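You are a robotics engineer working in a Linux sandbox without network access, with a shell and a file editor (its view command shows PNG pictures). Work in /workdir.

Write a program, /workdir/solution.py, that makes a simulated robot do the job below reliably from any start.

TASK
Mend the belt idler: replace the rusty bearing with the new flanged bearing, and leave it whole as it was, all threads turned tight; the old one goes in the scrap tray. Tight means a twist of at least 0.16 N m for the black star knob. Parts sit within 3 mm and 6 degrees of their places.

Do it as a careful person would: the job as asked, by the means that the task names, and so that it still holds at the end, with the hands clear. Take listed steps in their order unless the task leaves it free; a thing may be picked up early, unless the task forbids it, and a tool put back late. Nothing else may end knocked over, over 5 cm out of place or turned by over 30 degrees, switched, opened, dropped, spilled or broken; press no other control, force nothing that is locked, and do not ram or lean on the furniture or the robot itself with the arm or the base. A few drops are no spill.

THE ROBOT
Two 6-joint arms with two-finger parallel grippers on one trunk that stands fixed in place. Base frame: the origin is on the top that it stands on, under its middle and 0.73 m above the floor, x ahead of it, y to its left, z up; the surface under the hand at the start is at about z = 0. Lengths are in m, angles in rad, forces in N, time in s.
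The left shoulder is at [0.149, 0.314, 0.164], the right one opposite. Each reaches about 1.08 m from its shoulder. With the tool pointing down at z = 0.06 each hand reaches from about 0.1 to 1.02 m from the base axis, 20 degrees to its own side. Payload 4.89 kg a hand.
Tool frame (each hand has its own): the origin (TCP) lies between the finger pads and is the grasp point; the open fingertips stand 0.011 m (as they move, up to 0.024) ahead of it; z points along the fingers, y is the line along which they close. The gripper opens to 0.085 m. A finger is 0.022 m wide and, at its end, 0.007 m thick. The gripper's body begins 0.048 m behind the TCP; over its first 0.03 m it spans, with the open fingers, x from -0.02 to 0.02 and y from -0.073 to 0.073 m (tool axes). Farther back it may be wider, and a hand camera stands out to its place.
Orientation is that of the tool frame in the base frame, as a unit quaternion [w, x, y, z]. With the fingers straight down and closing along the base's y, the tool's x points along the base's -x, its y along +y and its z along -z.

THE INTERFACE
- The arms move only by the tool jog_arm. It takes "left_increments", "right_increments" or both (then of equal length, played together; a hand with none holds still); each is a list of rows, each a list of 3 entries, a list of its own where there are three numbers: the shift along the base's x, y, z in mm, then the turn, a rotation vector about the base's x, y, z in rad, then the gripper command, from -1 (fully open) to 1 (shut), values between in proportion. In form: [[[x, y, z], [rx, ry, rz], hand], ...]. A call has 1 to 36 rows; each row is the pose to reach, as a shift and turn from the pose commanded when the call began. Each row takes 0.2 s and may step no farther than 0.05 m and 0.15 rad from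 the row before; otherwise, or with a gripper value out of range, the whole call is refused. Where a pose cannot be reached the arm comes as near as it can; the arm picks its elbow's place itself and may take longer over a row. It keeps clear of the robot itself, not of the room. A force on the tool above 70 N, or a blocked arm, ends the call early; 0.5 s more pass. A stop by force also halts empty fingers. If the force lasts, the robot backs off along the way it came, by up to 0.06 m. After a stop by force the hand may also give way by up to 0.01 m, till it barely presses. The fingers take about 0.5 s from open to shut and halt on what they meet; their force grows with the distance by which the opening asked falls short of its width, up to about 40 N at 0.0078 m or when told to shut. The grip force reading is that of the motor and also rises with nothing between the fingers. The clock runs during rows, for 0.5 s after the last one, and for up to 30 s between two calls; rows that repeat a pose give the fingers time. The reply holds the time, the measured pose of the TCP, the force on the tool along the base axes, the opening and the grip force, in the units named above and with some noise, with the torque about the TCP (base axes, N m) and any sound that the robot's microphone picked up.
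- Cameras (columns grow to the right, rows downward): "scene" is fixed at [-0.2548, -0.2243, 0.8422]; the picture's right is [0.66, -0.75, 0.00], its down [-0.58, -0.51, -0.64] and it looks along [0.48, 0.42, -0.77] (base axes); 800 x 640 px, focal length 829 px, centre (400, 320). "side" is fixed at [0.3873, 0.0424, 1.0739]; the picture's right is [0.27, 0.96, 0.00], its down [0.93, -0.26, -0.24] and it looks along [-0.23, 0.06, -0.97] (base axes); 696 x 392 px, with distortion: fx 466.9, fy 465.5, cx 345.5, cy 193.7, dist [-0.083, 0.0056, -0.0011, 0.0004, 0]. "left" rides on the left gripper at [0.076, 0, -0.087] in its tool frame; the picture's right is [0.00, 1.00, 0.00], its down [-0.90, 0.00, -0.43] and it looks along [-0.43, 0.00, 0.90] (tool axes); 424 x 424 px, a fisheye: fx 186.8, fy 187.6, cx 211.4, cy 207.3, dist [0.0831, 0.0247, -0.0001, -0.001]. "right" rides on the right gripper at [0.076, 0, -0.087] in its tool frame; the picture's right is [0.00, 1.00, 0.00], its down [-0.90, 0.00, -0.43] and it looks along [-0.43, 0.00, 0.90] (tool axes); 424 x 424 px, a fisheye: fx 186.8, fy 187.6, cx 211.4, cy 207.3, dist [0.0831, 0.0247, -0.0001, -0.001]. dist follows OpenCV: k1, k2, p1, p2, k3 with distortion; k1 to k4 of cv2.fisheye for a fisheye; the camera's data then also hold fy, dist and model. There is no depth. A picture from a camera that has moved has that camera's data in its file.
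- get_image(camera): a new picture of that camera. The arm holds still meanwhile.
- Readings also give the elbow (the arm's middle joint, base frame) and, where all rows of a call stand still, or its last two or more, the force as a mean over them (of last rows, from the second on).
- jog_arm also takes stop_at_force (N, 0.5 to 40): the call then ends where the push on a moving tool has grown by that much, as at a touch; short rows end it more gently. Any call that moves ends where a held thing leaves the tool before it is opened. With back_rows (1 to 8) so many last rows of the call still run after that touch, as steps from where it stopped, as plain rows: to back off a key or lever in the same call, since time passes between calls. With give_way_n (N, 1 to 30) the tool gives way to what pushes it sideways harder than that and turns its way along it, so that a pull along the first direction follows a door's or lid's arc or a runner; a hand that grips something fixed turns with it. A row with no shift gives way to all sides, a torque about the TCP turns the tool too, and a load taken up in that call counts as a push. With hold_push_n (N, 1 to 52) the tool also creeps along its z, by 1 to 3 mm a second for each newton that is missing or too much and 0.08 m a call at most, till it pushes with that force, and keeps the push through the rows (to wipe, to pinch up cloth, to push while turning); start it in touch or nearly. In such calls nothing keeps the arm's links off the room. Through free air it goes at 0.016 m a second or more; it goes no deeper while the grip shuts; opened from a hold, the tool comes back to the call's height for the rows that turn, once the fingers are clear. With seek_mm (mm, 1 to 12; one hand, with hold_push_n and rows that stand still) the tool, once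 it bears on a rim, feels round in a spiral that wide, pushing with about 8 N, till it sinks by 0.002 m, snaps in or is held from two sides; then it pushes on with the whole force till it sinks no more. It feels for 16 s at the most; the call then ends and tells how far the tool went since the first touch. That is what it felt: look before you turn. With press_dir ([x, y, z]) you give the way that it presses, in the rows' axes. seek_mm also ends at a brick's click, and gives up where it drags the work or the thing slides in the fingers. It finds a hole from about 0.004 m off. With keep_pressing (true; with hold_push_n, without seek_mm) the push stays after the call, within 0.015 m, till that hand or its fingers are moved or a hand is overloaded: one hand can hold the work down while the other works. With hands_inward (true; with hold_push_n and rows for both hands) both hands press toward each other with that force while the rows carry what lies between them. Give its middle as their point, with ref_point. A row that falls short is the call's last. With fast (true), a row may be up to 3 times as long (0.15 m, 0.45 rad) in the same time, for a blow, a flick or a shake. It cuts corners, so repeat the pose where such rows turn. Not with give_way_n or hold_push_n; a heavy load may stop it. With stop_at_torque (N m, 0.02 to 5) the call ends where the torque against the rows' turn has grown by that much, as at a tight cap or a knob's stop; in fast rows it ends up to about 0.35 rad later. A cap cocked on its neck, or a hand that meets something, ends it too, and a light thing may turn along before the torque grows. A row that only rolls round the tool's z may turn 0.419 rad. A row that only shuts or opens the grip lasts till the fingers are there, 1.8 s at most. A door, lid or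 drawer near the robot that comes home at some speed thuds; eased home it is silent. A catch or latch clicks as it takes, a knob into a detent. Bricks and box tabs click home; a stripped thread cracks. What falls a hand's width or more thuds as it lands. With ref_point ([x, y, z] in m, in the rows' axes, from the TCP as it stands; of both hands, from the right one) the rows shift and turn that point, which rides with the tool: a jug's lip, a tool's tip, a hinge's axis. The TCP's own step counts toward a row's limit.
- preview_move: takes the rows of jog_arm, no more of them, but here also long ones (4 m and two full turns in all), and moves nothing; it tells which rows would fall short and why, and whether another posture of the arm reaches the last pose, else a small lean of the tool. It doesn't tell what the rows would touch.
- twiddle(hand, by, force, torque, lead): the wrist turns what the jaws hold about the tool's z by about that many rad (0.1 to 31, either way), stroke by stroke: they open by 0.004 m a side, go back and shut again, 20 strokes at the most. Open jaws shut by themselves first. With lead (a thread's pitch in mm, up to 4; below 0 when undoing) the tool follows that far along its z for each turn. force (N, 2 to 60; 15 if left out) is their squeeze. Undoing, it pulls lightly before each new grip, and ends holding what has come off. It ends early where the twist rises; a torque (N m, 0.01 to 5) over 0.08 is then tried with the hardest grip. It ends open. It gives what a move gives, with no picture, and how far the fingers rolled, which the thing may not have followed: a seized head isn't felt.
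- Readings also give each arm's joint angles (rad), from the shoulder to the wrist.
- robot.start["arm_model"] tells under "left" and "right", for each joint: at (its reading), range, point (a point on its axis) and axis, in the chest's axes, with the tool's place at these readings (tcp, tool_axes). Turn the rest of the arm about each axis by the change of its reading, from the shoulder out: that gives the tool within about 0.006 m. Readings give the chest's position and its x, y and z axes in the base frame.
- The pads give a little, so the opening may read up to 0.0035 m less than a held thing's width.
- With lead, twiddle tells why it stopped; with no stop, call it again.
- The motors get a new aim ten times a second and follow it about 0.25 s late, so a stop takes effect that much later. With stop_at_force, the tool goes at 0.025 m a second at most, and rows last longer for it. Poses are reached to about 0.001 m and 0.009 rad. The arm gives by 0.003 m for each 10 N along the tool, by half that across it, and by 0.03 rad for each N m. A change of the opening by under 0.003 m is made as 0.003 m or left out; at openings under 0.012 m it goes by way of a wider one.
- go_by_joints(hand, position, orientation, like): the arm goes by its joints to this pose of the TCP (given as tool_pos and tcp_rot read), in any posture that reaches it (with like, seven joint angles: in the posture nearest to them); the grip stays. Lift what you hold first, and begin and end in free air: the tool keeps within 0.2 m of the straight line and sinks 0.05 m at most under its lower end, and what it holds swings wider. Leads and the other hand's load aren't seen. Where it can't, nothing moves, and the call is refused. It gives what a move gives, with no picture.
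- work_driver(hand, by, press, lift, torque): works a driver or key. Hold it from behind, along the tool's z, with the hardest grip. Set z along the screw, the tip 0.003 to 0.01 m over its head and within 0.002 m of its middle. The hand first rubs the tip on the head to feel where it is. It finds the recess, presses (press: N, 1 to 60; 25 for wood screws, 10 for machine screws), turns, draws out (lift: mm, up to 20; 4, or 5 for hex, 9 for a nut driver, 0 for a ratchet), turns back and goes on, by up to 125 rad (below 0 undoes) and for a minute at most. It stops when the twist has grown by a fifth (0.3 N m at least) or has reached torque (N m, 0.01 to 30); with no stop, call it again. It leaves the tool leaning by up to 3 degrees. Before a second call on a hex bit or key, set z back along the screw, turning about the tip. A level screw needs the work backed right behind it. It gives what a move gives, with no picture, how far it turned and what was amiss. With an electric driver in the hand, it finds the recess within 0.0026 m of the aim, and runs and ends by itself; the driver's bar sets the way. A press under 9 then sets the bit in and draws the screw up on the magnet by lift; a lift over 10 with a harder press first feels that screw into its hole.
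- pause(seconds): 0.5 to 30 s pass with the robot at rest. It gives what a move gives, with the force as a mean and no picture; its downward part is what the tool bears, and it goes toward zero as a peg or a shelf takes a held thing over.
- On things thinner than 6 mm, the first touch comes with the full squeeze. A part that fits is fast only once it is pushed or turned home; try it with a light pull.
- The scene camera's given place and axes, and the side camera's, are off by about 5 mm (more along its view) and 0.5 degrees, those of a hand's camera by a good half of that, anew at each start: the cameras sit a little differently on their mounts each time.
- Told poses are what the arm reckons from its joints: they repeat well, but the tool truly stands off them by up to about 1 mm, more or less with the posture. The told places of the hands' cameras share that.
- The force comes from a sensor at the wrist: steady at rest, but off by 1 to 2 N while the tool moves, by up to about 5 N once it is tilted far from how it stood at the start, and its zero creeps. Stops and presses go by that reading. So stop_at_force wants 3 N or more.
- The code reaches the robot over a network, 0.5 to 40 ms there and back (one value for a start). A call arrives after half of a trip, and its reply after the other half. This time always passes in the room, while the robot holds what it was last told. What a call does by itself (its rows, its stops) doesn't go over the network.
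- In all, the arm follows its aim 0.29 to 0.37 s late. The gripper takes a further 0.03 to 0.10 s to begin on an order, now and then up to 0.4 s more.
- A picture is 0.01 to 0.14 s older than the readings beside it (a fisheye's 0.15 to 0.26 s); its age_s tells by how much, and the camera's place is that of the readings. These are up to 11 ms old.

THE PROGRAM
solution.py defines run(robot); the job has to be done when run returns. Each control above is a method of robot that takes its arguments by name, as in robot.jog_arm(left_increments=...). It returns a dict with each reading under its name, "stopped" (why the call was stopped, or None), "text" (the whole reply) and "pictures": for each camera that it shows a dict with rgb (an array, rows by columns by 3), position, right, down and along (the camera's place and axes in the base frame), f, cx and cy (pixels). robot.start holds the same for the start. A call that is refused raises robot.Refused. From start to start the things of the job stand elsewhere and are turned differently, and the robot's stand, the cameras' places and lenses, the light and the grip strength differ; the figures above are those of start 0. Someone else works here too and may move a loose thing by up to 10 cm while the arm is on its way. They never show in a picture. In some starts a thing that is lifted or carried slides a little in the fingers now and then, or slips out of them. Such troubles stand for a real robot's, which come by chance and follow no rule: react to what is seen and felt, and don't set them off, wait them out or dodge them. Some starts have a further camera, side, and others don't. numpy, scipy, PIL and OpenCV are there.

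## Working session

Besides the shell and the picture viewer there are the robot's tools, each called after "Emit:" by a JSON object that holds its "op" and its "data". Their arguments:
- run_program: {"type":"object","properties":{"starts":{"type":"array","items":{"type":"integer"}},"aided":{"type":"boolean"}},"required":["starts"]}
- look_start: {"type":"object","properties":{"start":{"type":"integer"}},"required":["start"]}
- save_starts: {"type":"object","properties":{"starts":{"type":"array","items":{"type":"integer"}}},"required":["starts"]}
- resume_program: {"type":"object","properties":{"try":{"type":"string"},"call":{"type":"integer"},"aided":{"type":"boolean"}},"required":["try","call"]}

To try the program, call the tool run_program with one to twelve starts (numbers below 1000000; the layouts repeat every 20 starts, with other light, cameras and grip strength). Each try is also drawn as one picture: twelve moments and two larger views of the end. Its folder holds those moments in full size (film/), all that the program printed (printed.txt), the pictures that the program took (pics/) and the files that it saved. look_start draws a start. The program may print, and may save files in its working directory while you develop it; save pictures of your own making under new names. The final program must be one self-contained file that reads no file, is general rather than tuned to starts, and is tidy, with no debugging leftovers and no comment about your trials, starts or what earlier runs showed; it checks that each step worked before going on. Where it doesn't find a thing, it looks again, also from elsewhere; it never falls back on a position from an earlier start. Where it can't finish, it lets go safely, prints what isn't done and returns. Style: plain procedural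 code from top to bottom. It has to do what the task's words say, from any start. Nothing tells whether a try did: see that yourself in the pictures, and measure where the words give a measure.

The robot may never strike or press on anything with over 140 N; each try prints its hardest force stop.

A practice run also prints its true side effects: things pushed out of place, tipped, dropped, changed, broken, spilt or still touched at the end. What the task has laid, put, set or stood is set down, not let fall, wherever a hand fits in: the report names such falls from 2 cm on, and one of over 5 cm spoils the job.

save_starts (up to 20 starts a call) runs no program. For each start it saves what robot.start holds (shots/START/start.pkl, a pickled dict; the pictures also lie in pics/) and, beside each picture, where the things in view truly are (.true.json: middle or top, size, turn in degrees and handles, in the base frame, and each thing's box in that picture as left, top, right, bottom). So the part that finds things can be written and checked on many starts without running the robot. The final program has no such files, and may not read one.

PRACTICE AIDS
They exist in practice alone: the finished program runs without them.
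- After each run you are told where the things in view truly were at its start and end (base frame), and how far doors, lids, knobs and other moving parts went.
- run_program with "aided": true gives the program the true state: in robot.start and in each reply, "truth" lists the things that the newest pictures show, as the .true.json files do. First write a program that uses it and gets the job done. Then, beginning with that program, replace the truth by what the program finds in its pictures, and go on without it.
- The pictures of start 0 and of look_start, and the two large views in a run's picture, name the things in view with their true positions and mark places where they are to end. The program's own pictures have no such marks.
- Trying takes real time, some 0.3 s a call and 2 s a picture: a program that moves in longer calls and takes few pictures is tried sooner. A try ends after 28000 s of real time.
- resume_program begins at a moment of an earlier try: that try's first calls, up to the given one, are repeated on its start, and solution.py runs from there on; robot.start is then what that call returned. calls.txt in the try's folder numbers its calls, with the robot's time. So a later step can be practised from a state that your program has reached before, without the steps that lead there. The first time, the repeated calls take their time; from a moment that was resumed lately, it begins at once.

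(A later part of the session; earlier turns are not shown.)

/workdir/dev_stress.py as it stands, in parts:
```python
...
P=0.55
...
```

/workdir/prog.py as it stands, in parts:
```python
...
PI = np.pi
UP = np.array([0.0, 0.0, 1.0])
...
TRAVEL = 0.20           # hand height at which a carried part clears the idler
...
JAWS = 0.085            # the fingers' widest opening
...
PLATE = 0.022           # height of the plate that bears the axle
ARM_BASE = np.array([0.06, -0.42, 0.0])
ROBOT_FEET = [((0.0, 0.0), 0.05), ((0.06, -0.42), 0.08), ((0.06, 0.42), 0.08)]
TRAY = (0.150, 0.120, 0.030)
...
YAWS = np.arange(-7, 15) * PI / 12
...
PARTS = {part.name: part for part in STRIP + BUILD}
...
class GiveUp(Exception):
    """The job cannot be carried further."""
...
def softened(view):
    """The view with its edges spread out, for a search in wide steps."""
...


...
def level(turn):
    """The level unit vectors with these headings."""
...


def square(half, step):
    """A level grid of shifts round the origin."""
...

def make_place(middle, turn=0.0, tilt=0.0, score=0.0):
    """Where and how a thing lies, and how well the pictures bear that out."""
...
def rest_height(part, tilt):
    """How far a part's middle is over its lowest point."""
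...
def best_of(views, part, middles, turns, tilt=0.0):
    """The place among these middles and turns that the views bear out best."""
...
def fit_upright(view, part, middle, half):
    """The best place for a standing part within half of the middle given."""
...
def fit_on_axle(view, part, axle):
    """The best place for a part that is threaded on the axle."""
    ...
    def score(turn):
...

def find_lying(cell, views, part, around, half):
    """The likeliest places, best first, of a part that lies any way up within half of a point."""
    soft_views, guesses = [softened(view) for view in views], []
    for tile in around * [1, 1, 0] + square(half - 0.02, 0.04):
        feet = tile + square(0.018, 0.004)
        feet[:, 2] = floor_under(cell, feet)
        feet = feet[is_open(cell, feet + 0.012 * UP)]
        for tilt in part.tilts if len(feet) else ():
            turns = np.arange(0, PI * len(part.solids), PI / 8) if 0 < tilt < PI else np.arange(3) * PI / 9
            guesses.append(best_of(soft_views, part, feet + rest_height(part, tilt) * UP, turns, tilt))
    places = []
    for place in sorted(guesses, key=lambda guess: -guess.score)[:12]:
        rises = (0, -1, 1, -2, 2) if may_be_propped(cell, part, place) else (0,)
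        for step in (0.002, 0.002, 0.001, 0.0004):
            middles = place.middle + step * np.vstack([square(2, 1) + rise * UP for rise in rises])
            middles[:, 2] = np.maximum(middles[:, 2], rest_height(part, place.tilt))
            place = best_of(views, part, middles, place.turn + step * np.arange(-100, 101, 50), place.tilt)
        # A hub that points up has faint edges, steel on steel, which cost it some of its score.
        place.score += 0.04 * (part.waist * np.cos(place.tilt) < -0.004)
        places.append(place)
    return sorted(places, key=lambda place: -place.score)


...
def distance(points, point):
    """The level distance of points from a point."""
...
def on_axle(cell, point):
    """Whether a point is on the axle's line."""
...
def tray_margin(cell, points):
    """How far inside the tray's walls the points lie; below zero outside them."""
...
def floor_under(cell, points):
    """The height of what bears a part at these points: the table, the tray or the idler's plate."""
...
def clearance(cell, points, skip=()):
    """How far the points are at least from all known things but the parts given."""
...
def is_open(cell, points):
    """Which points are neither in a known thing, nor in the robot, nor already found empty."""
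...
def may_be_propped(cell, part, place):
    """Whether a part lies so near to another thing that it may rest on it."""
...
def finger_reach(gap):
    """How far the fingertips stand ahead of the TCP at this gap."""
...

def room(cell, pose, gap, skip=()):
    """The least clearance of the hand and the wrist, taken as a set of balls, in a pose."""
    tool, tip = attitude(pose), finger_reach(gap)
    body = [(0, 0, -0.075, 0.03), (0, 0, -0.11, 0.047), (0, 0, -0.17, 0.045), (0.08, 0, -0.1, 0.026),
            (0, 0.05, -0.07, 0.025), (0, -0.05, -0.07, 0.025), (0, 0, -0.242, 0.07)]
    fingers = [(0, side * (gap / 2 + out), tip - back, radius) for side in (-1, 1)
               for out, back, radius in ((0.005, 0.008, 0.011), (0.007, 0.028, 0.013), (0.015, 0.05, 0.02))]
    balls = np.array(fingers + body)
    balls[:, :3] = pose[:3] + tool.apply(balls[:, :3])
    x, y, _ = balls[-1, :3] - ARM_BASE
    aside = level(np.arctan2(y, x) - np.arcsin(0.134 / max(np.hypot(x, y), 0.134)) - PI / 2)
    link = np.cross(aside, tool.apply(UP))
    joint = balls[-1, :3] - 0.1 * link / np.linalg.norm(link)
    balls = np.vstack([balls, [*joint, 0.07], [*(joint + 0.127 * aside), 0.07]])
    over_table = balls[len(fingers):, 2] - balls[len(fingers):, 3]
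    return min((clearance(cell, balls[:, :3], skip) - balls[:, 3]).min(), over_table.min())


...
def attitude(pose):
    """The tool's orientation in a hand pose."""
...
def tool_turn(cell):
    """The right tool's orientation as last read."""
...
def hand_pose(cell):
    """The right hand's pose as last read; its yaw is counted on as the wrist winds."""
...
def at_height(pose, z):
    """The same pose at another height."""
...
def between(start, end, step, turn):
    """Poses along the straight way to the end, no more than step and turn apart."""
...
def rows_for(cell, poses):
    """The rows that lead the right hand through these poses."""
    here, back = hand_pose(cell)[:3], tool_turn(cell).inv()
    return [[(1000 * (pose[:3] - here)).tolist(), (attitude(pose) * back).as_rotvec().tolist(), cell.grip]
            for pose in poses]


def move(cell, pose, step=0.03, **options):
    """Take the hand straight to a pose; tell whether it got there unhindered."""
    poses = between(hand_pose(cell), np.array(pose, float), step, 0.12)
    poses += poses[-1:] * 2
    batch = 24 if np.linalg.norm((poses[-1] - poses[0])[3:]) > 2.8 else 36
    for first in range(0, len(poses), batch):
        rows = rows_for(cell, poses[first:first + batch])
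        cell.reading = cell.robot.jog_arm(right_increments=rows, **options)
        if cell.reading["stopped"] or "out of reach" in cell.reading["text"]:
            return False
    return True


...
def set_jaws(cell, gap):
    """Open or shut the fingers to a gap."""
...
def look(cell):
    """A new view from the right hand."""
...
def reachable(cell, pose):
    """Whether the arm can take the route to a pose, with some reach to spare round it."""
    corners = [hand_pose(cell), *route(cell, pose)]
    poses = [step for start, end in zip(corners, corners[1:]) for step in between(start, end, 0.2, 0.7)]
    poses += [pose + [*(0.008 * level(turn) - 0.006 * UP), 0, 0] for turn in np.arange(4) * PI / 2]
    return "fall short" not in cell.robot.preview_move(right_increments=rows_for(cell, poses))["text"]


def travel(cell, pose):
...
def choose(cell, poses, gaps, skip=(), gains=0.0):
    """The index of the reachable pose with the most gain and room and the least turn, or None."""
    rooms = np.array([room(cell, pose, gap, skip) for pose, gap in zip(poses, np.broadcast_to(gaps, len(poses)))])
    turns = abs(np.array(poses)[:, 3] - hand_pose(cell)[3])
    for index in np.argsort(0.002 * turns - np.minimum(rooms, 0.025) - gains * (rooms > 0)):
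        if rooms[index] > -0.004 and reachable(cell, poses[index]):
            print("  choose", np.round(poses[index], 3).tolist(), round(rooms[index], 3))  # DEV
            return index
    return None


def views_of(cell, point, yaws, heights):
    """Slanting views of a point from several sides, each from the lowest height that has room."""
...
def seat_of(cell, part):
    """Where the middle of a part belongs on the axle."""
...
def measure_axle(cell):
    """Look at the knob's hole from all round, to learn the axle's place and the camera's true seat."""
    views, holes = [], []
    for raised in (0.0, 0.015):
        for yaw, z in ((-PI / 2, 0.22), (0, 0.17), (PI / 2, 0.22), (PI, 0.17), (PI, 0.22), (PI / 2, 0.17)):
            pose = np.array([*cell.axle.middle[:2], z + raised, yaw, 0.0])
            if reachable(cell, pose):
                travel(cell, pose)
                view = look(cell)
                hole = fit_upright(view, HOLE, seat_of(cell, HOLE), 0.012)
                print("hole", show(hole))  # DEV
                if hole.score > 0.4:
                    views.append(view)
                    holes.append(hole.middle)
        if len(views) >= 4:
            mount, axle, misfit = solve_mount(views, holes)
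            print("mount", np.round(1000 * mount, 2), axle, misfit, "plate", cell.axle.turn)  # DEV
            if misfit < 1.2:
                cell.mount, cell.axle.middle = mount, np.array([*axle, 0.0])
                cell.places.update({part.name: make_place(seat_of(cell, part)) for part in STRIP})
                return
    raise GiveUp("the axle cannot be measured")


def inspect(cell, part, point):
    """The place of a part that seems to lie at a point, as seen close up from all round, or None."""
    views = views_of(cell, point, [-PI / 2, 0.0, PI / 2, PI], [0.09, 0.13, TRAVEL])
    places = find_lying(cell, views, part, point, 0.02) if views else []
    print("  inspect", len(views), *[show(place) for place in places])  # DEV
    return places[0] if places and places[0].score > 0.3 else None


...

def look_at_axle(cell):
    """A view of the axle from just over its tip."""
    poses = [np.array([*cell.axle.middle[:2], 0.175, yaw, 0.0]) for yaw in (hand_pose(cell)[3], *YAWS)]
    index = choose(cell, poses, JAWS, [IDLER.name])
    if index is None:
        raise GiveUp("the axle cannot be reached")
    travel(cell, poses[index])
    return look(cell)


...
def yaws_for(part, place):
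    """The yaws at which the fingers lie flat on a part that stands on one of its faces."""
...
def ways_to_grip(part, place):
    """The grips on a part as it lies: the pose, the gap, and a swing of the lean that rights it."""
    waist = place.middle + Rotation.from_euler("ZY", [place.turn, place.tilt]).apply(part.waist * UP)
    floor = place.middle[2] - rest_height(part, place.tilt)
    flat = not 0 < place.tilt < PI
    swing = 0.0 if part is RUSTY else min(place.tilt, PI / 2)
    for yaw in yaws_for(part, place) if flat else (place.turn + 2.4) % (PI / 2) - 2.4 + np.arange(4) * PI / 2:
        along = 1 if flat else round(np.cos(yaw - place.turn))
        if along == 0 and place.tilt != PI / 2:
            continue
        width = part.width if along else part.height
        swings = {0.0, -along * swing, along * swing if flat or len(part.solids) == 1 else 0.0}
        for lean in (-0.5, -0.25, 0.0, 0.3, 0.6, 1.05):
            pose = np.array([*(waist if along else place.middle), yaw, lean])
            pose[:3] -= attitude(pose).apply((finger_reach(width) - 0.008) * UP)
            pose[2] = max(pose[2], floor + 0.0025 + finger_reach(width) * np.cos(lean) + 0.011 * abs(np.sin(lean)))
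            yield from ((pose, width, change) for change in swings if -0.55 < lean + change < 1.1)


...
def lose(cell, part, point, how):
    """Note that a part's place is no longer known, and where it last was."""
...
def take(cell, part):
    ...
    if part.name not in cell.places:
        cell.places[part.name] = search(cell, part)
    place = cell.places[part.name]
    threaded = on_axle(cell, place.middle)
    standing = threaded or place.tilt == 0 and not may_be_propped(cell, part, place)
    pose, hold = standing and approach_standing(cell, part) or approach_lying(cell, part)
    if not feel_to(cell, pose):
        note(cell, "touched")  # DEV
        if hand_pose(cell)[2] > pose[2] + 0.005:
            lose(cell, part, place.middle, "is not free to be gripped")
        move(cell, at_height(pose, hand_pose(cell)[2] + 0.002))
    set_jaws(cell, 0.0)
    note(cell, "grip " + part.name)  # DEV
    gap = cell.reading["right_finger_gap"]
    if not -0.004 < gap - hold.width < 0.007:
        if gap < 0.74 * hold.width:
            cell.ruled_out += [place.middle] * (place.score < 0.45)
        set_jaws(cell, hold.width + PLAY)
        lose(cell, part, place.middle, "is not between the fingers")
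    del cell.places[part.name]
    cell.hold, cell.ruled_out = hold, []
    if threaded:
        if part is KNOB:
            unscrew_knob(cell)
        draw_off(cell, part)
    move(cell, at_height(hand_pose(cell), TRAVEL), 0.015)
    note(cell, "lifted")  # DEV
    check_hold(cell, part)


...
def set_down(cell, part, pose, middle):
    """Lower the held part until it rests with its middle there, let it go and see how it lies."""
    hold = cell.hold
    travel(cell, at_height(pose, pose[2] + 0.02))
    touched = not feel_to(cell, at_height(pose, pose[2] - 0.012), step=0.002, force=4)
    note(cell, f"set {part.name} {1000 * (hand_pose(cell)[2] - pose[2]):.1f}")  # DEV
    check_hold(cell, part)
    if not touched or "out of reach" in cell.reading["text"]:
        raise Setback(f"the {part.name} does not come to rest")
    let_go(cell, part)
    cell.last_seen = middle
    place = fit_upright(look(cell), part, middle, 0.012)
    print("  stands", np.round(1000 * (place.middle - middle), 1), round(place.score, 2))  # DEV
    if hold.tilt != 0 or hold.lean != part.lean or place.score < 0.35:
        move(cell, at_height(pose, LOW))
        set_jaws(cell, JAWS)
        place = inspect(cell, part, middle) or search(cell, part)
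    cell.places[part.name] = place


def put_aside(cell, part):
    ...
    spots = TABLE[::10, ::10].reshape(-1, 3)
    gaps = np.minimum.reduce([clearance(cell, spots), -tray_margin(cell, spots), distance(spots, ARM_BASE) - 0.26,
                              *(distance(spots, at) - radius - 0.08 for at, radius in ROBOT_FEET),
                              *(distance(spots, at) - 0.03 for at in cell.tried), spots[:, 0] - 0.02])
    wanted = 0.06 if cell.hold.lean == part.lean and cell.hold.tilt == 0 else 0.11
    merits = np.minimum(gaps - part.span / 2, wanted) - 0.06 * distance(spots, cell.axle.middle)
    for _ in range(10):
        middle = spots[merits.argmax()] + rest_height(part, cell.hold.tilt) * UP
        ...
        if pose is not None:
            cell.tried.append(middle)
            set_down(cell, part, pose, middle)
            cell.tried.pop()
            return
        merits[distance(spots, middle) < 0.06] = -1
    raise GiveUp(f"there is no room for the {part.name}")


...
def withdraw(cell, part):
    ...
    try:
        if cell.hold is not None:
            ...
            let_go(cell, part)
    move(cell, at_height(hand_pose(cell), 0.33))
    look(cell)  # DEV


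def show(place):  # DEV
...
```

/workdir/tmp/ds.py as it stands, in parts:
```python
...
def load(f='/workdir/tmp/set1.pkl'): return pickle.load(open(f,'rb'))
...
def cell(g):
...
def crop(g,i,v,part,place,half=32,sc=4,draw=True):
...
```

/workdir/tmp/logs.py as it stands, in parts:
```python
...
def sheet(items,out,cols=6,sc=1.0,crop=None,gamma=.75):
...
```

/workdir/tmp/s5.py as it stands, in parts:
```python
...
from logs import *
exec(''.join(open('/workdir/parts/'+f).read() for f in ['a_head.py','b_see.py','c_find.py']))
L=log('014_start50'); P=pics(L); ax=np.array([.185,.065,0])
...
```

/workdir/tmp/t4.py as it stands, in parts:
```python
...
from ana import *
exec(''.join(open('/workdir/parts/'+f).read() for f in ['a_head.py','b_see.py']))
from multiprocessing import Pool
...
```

```bash
cd /workdir && mkdir -p old2 && cp parts/*.py old2/ && python - <<'E'
def sub(f,old,new,cnt=1):
    s=open(f).read(); assert s.count(old)==cnt,(f,old,s.count(old)); open(f,'w').write(s.replace(old,new))
A,B,C,D,E=['parts/'+n for n in('a_head.py','b_see.py','c_find.py','d_move.py','e_job.py')]
sub(A,'''ARM_BASE = np.array([0.06, -0.42, 0.0])
''','''SHOULDER = np.array([0.06, -0.42, 0.164])
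ARM = (0.425, 0.392)    # lengths of the upper arm and the forearm
STRETCH = 0.77          # the farthest from the shoulder to the wrist that leaves the elbow well bent
''')
s=open(C).read(); i=s.index('def room(')
open(C,'w').write(s[:i]+'''def arm_joints(pose):
    """The places of the wrist's three joints, from the hand on, and of the elbow in a hand pose."""
    down = attitude(pose).apply(UP)
    wrist = pose[:3] - 0.242 * down
    x, y, _ = wrist - SHOULDER
    aside = level(np.arctan2(y, x) - np.arcsin(0.134 / max(np.hypot(x, y), 0.134)) - PI / 2)
    link = np.cross(aside, down)
    knuckle = wrist - 0.1 * link / np.linalg.norm(link)
    forearm = knuckle + 0.127 * aside
    span = np.linalg.norm(forearm - SHOULDER)
    bend = np.arccos(np.clip((ARM[0] ** 2 + span ** 2 - ARM[1] ** 2) / (2 * ARM[0] * span), -1, 1))
    elbow = SHOULDER + Rotation.from_rotvec(bend * aside).apply(forearm - SHOULDER) * ARM[0] / span
    return wrist, knuckle, forearm, elbow


def room(cell, pose, gap, skip=()):
    """The least clearance in a pose of the arm and the hand, taken as a set of balls, and of the
    stretch that the fingers sweep as they shut on a part."""
    tip = finger_reach(gap)
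    fingers = [(0, side * (gap / 2 + out), tip - back, radius) for side in (-1, 1) for out, back, radius in
               ((-0.003, 0.008, 0.011), (0.005, 0.008, 0.011), (0.007, 0.028, 0.013), (0.015, 0.05, 0.02))]
    body = [(0, 0, -0.075, 0.03), (0, 0, -0.11, 0.047), (0, 0, -0.17, 0.045), (0.08, 0, -0.1, 0.026),
            (0, 0.05, -0.07, 0.025), (0, -0.05, -0.07, 0.025)]
    balls = np.array(fingers + body)
    balls[:, :3] = pose[:3] + attitude(pose).apply(balls[:, :3])
    *wrist, elbow = arm_joints(pose)
    balls = np.vstack([balls, *([*joint, 0.07] for joint in wrist),
                       *([*point, 0.05] for point in np.linspace(wrist[-1], elbow, 5))])
    over_table = balls[len(fingers):, 2] - balls[len(fingers):, 3]
    return min((clearance(cell, balls[:, :3], skip) - balls[:, 3]).min(), over_table.min())
''')
s=open(C).read(); i=s.index('def find_lying('); j=s.index('# -----',i)
open(C,'w').write(s[:i]+'''def refine(cell, views, part, place):
    """A rough place of a loose part made exact; near another thing the part may be propped on it."""
    propped = may_be_propped(cell, part, place)
    rises = (0, -1, 1, -2, 2) if propped else (0,)
    tips = (0, -50, 50) if propped and 0 < place.tilt < PI else (0,)
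    for step in (0.002, 0.002, 0.002, 0.001, 0.0004):
        middles = place.middle + step * np.vstack([square(2, 1) + rise * UP for rise in rises])
        middles[:, 2] = np.maximum(middles[:, 2], rest_height(part, place.tilt))
        place = best_of(views, part, middles, place.turn + step * np.arange(-100, 101, 50), place.tilt)
        place = max((best_of(views, part, middles, [place.turn], place.tilt + step * tip) for tip in tips),
                    key=lambda other: other.score)
    # A hub that points up has faint edges, steel on steel, which cost it some of its score.
    place.score += 0.04 * (part.waist * np.cos(place.tilt) < -0.004)
    return place


def find_lying(cell, views, part, around, half, step):
    """The likeliest places, best first, of a part that lies any way up within half of a point."""
    soft_views, guesses = [softened(view) for view in views], []
    for tile in around * [1, 1, 0] + square(half - 5 * step, 10 * step):
        feet = tile + square(4.5 * step, step)
        feet[:, 2] = floor_under(cell, feet)
        feet = feet[is_open(cell, feet + 0.012 * UP)]
        for tilt in part.tilts if len(feet) else ():
            turns = np.arange(0, PI * len(part.solids), PI / 10) if 0 < tilt < PI else np.arange(3) * PI / 9
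            guesses.append(best_of(soft_views, part, feet + rest_height(part, tilt) * UP, turns, tilt))
    places = [refine(cell, views, part, guess) for guess in sorted(guesses, key=lambda guess: -guess.score)[:12]]
    return sorted(places, key=lambda place: -place.score)


'''+s[j:])
sub(D,'''    here, back = hand_pose(cell)[:3], tool_turn(cell).inv()
    return [[(1000 * (pose[:3] - here)).tolist(), (attitude(pose) * back).as_rotvec().tolist(), cell.grip]
            for pose in poses]
''','''    here, back, rows = hand_pose(cell), tool_turn(cell).inv(), []
    for pose in poses:
        turn = (attitude(pose) * back).as_rotvec()
        if turn[2] * (pose[3] - here[3]) < -1:      # more than half a turn: keep to the long way round
            turn *= 1 - 2 * PI / np.linalg.norm(turn)
        rows.append([(1000 * (pose - here)[:3]).tolist(), turn.tolist(), cell.grip])
    return rows
''')
sub(D,'''    poses = between(hand_pose(cell), np.array(pose, float), step, 0.12)
    poses += poses[-1:] * 2
    batch = 24 if np.linalg.norm((poses[-1] - poses[0])[3:]) > 2.8 else 36
''','''    poses = between(hand_pose(cell), np.array(pose, float), step, 0.1)
    poses += poses[-1:] * 2
    batch = 24 if np.linalg.norm((poses[-1] - poses[0])[3:]) > 2.8 else 36
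''')
sub(D,'''    poses += [pose + [*(0.008 * level(turn) - 0.006 * UP), 0, 0] for turn in np.arange(4) * PI / 2]
''','''    poses += [pose + [*(0.008 * level(turn) - 0.006 * UP), 0, 0] for turn in np.arange(4) * PI / 2]
    if max(np.linalg.norm(arm_joints(step)[2] - SHOULDER) for step in corners[-3:][1 if len(corners) < 4 else 0:]) > STRETCH:
        return False
''')
sub(D,'''    if max(np.linalg.norm(arm_joints(step)[2] - SHOULDER) for step in corners[-3:][1 if len(corners) < 4 else 0:]) > STRETCH:
''','''    if any(np.linalg.norm(arm_joints(step)[2] - SHOULDER) > STRETCH for step in poses if distance(step, pose) < 0.01):
''')
sub(D,'''        if rooms[index] > -0.004 and reachable(cell, poses[index]):
''','''        tried = any(distance(pose, poses[index]) < 0.01 and abs(pose - poses[index]).max() < 0.3 for pose in cell.tried)
        if rooms[index] > -0.004 and not tried and reachable(cell, poses[index]):
''')
sub(D,'''    """The index of the reachable pose with the most gain and room and the least turn, or None."""''',
'''    """The index of the reachable, untried pose with the most gain and room and the least turn, or None."""''')
# job
s=open(E).read(); i=s.index('def inspect('); j=s.index('def look_at_axle(')
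open(E,'w').write(s[:i]+'''def inspect(cell, part, point, views):
    """The place of a part that seems to lie at a point in some views, as seen close up, or None."""
    views = views_of(cell, point, [-PI / 2, 0.0, PI / 2, PI], [0.09, 0.13, TRAVEL]) or views
    places = find_lying(cell, views, part, point, 0.02, 0.002)
    print("  inspect", len(views), *[show(place) for place in places[:3]])  # DEV
    return places[0] if places and places[0].score > 0.18 else None


def search(cell, part):
    """The place of a part that has gone astray: look on the axle, nearby, then all over the table."""
    move(cell, at_height(hand_pose(cell), TRAVEL))
    set_jaws(cell, JAWS)
    if distance(cell.last_seen, cell.axle.middle) < 0.05 and not any(on_axle(cell, at) for at in cell.ruled_out):
        place = fit_on_axle(look_at_axle(cell), part, cell.axle.middle)
        print("  on axle?", show(place))  # DEV
        if place.score > 0.15:
            return place if place.middle[2] > part.seat + 0.004 else make_place(seat_of(cell, part))
    stands = [np.array([x, y, 0.0]) for x in (0.1, 0.3, 0.5) for y in (-0.4, -0.2, 0.0, 0.2, 0.4)]
    for stand in [cell.last_seen] + sorted(stands, key=lambda point: distance(point, cell.last_seen)):
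        views = views_of(cell, stand, [-PI / 2, PI / 2], [TRAVEL, 0.3]) or views_of(cell, stand, [0.0, PI], [0.3])
        guesses = find_lying(cell, views, part, stand, 0.16, 0.004) if views else []
        print("  stand", np.round(stand, 2), len(views), *[show(place) for place in guesses[:4]])  # DEV
        for _ in range(2):
            if guesses and guesses[0].score > 0.15:
                place = inspect(cell, part, guesses[0].middle, views)
                if place:
                    return place
                guesses = [guess for guess in guesses if distance(guess.middle, guesses[0].middle) > 0.02]
    raise GiveUp(f"the {part.name} cannot be found")


'''+s[j:])
sub(E,'''    for yaw in yaws_for(part, place) if flat else (place.turn + 2.4) % (PI / 2) - 2.4 + np.arange(4) * PI / 2:
''','''    for yaw in YAWS if flat else (place.turn + 2.4) % (PI / 2) - 2.4 + np.arange(4) * PI / 2:
''')
sub(E,'''        if along == 0 and place.tilt != PI / 2:
''','''        if along == 0 and abs(place.tilt - PI / 2) > 0.15:
''')
sub(E,'''        if hand_pose(cell)[2] > pose[2] + 0.005:
            lose(''','''        if hand_pose(cell)[2] > pose[2] + 0.005:
            cell.tried.append(pose)
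            lose(''')
sub(E,'''        if gap < 0.74 * hold.width:
            cell.ruled_out += [place.middle] * (place.score < 0.45)
        set_jaws(''','''        if gap > 0.74 * hold.width:
            cell.tried.append(pose)
        elif cell.places[part.name].score < 0.3:
            cell.ruled_out.append(place.middle)
        set_jaws(''')
sub(E,'''    cell.hold, cell.ruled_out = hold, []
''','''    cell.hold, cell.ruled_out, cell.tried = hold, [], []
''')
sub(E,'''    place = fit_upright(look(cell), part, middle, 0.012)
    print("  stands"''','''    view = look(cell)
    place = fit_upright(view, part, middle, 0.012)
    print("  stands"''')
sub(E,'''inspect(cell, part, middle) or search''','''inspect(cell, part, middle, [view]) or search''')
sub(E,'''    gaps = np.minimum.reduce([clearance(cell, spots), -tray_margin(cell, spots), distance(spots, ARM_BASE) - 0.26,
                              *(distance(spots, at) - radius - 0.08 for at, radius in ROBOT_FEET),
                              *(distance(spots, at) - 0.03 for at in cell.tried), spots[:, 0] - 0.02])
    wanted = 0.06 if cell.hold.lean == part.lean and cell.hold.tilt == 0 else 0.11
''','''    gaps = np.minimum.reduce([clearance(cell, spots), -tray_margin(cell, spots),
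                              0.28 - abs(distance(spots, SHOULDER) - 0.54), spots[:, 0] - 0.08, spots[:, 1] + 0.46,
                              *(distance(spots, at) - radius - 0.08 for at, radius in ROBOT_FEET),
                              *(distance(spots, pose) - 0.03 for pose in cell.tried)])
    wanted = 0.06 if cell.hold.lean == part.lean and cell.hold.tilt == 0 else 0.09
''')
sub(E,'''            cell.tried.append(middle)
            set_down(cell, part, pose, middle)
            cell.tried.pop()
            return
''','''            cell.tried.append(pose)
            set_down(cell, part, pose, middle)
            cell.tried = []
            return
''')
sub(E,'''    move(cell, at_height(hand_pose(cell), 0.33))
''','''    move(cell, at_height(hand_pose(cell), max(hand_pose(cell)[2], 0.25)))
''')
E
./build.sh; grep -n "ARM_BASE" prog.py; cat tmp/t2.py | head -40
```

```text
1091 final.py
import sys,time;sys.path.insert(0,'/workdir/tmp');sys.path.insert(0,'/workdir')
from logs import *
from cam import truth
from prog import *
from multiprocessing import Pool
def one(s):
    cv2.setNumThreads(1)
    P=pics(log(f'01?_start{s}')); T=truth(s%20); white=white_of(P[2][1])
    V=[make_view(p,white) for n,p,e in P[1:4]]; o=f'{s}'; t0=time.time()
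    for part,nm in((NEW,'new'),(IDLER,'idler drum')):
        c=find_standing(V,part); o+=f" {distance(c.middle,T[nm]['centre'])*1000:.0f}:{c.score:.2f}"
    return o+f" plate {np.degrees(plate_heading(V,c.middle*[1,1,0])):.0f} t{time.time()-t0:.0f};"
if __name__=='__main__':
    print(*Pool(2).map(one,range(20,40)))
    P=pics(log('014_start42')); V=[make_view(p,white_of(P[1][1])) for n,p,e in P[4:10]]
    H=[fit_upright(v,HOLE,np.array([.235,.115,HOLE.seat]),.012) for v in V]; print([show(h) for h in H],solve_mount(V,[h.middle for h in H]))
```

```bash
cd /workdir && export OMP_NUM_THREADS=1; python tmp/t2.py 2>&1 | cut -c1-900; cat > tmp/b1.py <<'E'
import sys;sys.path.insert(0,'/workdir/tmp')
from ds import *
import time
h=int(sys.argv[1])
G=[g for g in load(sys.argv[2]) if g['kind']=='inspect'][h::2]; res=[]
t0=time.time()
for g in G:
    part=P.PARTS[g['part']]; pl=P.find_lying(cell(g),views(g),part,g['point'],.02,.002)
    if pl: res.append((g['run'],g['n'],g['part'],g['true'],len(g['pics']),pl))
pickle.dump(res,open(f'/workdir/tmp/b1_{h}.pkl','wb')); print(time.time()-t0,len(G))
E
```

```text
20 5:0.64 5:0.49 plate 92 t9; 21 4:0.54 3:0.43 plate 90 t9; 22 1:0.60 1:0.47 plate 90 t9; 23 0:0.64 1:0.52 plate 90 t9; 24 3:0.61 3:0.50 plate 90 t9; 25 1:0.38 1:0.40 plate 90 t9; 26 1:0.59 1:0.47 plate 90 t10; 27 4:0.46 5:0.37 plate 90 t9; 28 2:0.60 1:0.43 plate 90 t9; 29 1:0.70 3:0.52 plate 92 t9; 30 1:0.68 1:0.44 plate 90 t9; 31 3:0.62 5:0.39 plate 90 t9; 32 2:0.47 1:0.41 plate 90 t10; 33 3:0.51 1:0.47 plate 90 t9; 34 2:0.53 3:0.39 plate 90 t9; 35 5:0.57 3:0.32 plate 92 t10; 36 2:0.49 1:0.43 plate 90 t10; 37 3:0.65 1:0.49 plate 90 t9; 38 2:0.70 6:0.51 plate 90 t9; 39 1:0.46 3:0.48 plate 88 t8;
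['[0.235 0.116 0.143 u0.00 t0 s0.78]', '[0.235 0.114 0.143 u0.00 t0 s0.81]', '[0.237 0.115 0.143 u0.00 t0 s0.77]', '[0.237 0.117 0.143 u0.00 t0 s0.73]', '[0.236 0.116 0.143 u0.00 t0 s0.71]', '[0.237 0.114 0.143 u0.00 t0 s0.71]'] (array([ 0.001403  ,  0.00065507, -0.00223592,  0.00106921, -0.00064502,
       -0.00058391]), array([0.23591416, 0.11533963]), np.float64(0.18842479263872747))
```

```bash
cd /workdir && export OMP_NUM_THREADS=1; (python tmp/b1.py 0 tmp/set1.pkl & python tmp/b1.py 1 tmp/set1.pkl; wait); python - <<'E'
import pickle
R=sum((pickle.load(open(f'tmp/b1_{h}.pkl','rb')) for h in (0,1)),[]); pickle.dump(R,open('tmp/b1_all.pkl','wb'))
import prog
for r in R:
    if r[0]=='019_start130' and r[2]=='drum' and r[5][0].score>.12: print(r[1],prog.show(r[5][0]))
E
python tmp/b1s.py tmp/b1_all.pkl
```

```text
180.85198879241943 96
188.16791129112244 96
520 [0.236 -0.089 0.036 u2.14 t94 s0.15]
431 [0.240 -0.087 0.038 u0.67 t108 s0.18]
481 [0.241 -0.091 0.035 u0.70 t110 s0.18]
544 [0.242 -0.092 0.036 u0.73 t111 s0.18]
tmp/b1_all.pkl
   ('drum', -1) 0.65 0.64 0.47 0.18 0.18 0.18 0.15 0.12
   ('drum', 0) 0.56
   ('drum', 90) 0.25 0.47 0.50
   ('new bearing', -1) 0.15 0.13 0.12 0.12 0.12 0.12 0.12 0.12
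   ('new bearing', 0) 0.57 0.58 0.60 0.61 0.63 0.63
   ('new bearing', 90) 0.34 0.36 0.36
   ('new bearing', 180) 0.62 0.66
   ('rusty bearing', -1) 0.42 0.06
   ('rusty bearing', 0) 0.48 0.50 0.53
   ('rusty bearing', 180) 0.66 0.69
   ('spacer', -1) 0.73 0.64 0.54 0.48 0.46 0.45 0.17 0.17
   ('spacer', 0) 0.60 0.61 0.62 0.69 0.76 0.76
   ('spacer', 90) 0.21 0.22 0.24 0.25 0.25 0.29
   ('star knob', -1) 0.31 0.31 0.11 0.07 0.07 0.06 0.06 0.05
   ('star knob', 0) 0.46 0.54
   ('star knob', 60) 0.30 0.30 0.34 0.38
   ('star knob', 90) 0.25 0.26 0.26 0.27 0.29 0.30
   ('star knob', 180) 0.48 0.50 0.51 0.51 0.55 0.66
   ('thrust collar', -1) 0.12 0.08 0.07 0.07
   ('thrust collar', 0) 0.59 0.60 0.61 0.61 0.64 0.66
   ('upper bearing', -1) 0.12 0.12 0.10 0.10 0.09 0.08 0.08 0.07
   ('upper bearing', 0) 0.49 0.50 0.50 0.53 0.55 0.62
   ('upper bearing', 50) 0.40
   ('upper bearing', 90) 0.09! 0.32
   ('upper bearing', 180) 0.65 0.66
```

```bash
cd /workdir && export OMP_NUM_THREADS=1; python - <<'E'
import sys;sys.path.insert(0,'tmp')
from ds import *
R={(r[0],r[1]):r for r in pickle.load(open('tmp/b1_all.pkl','rb'))}
it=[]
for g in load():
    r=R.get((g['run'],g['n']))
    if r and ((g['run']=='019_start130' and g['n']==481) or (r[2]=='upper bearing' and r[3] and 80<r[3]['tilt']<100)):
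        V=views(g); pl=r[5][0]; print(g['run'],g['n'],g['point'],r[3],[P.show(p) for p in r[5]])
        for i in range(4): it.append((g['run'][-3:],crop(g,i%len(V),V[i%len(V)],P.PARTS[r[2]],pl,60,3,1)))
sheet(it,'tmp/s.png',cols=4,gamma=.7)
E
```

```text
019_start130 481 [ 0.23445858 -0.0960996   0.        ] None ['[0.241 -0.091 0.035 u0.70 t110 s0.18]', '[0.238 -0.093 0.037 u2.30 t94 s0.14]', '[0.238 -0.093 0.037 u2.30 t94 s0.14]', '[0.238 -0.093 0.037 u2.30 t94 s0.14]', '[0.229 -0.093 0.025 u0.50 t0 s0.09]', '[0.229 -0.094 0.026 u0.36 t0 s0.09]', '[0.229 -0.094 0.026 u0.36 t0 s0.09]', '[0.232 -0.089 0.035 u0.52 t0 s0.09]']
019_start131 194 [ 0.43959992 -0.3201      0.        ] {'name': 'flanged bearing', 'centre': [0.435, -0.345, 0.022], 'size': [0.042, 0.042, 0.02], 'yaw': -95.0, 'tilt': 90, 'foot_top_z': [-0.002, 0.046]} ['[0.427 -0.343 0.010 u-0.02 t180 s0.09]', '[0.439 -0.327 0.019 u1.58 t55 s0.09]', '[0.439 -0.327 0.019 u1.58 t55 s0.09]', '[0.439 -0.327 0.019 u1.57 t55 s0.09]', '[0.438 -0.327 0.021 u1.33 t90 s0.07]', '[0.438 -0.327 0.021 u1.33 t90 s0.07]', '[0.443 -0.342 0.010 u0.62 t180 s0.06]', '[0.429 -0.343 0.010 u0.12 t0 s0.05]', '[0.441 -0.321 0.019 u1.20 t55 s0.05]', '[0.443 -0.319 0.021 u4.08 t90 s0.03]', '[0.419 -0.311 0.021 u4.63 t90 s0.03]', '[0.443 -0.339 0.010 u0.65 t0 s0.02]']
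019_start131 253 [ 0.43722333 -0.35410062  0.        ] {'name': 'flanged bearing', 'centre': [0.435, -0.345, 0.022], 'size': [0.042, 0.042, 0.02], 'yaw': -95.0, 'tilt': 90, 'foot_top_z': [-0.002, 0.046]} ['[0.435 -0.344 0.021 u3.06 t90 s0.32]', '[0.435 -0.345 0.021 u-0.10 t90 s0.25]', '[0.439 -0.344 0.019 u0.98 t55 s0.12]', '[0.430 -0.337 0.019 u1.62 t55 s0.10]', '[0.439 -0.351 0.019 u5.02 t55 s0.09]', '[0.427 -0.343 0.010 u0.28 t180 s0.09]', '[0.438 -0.354 0.019 u4.67 t55 s0.08]', '[0.431 -0.355 0.021 u4.56 t90 s0.06]', '[0.456 -0.346 0.021 u3.12 t90 s0.05]', '[0.426 -0.345 0.010 u0.15 t0 s0.05]', '[0.442 -0.356 0.010 u0.00 t0 s0.02]', '[0.442 -0.354 0.010 u0.47 t0 s0.02]']
```

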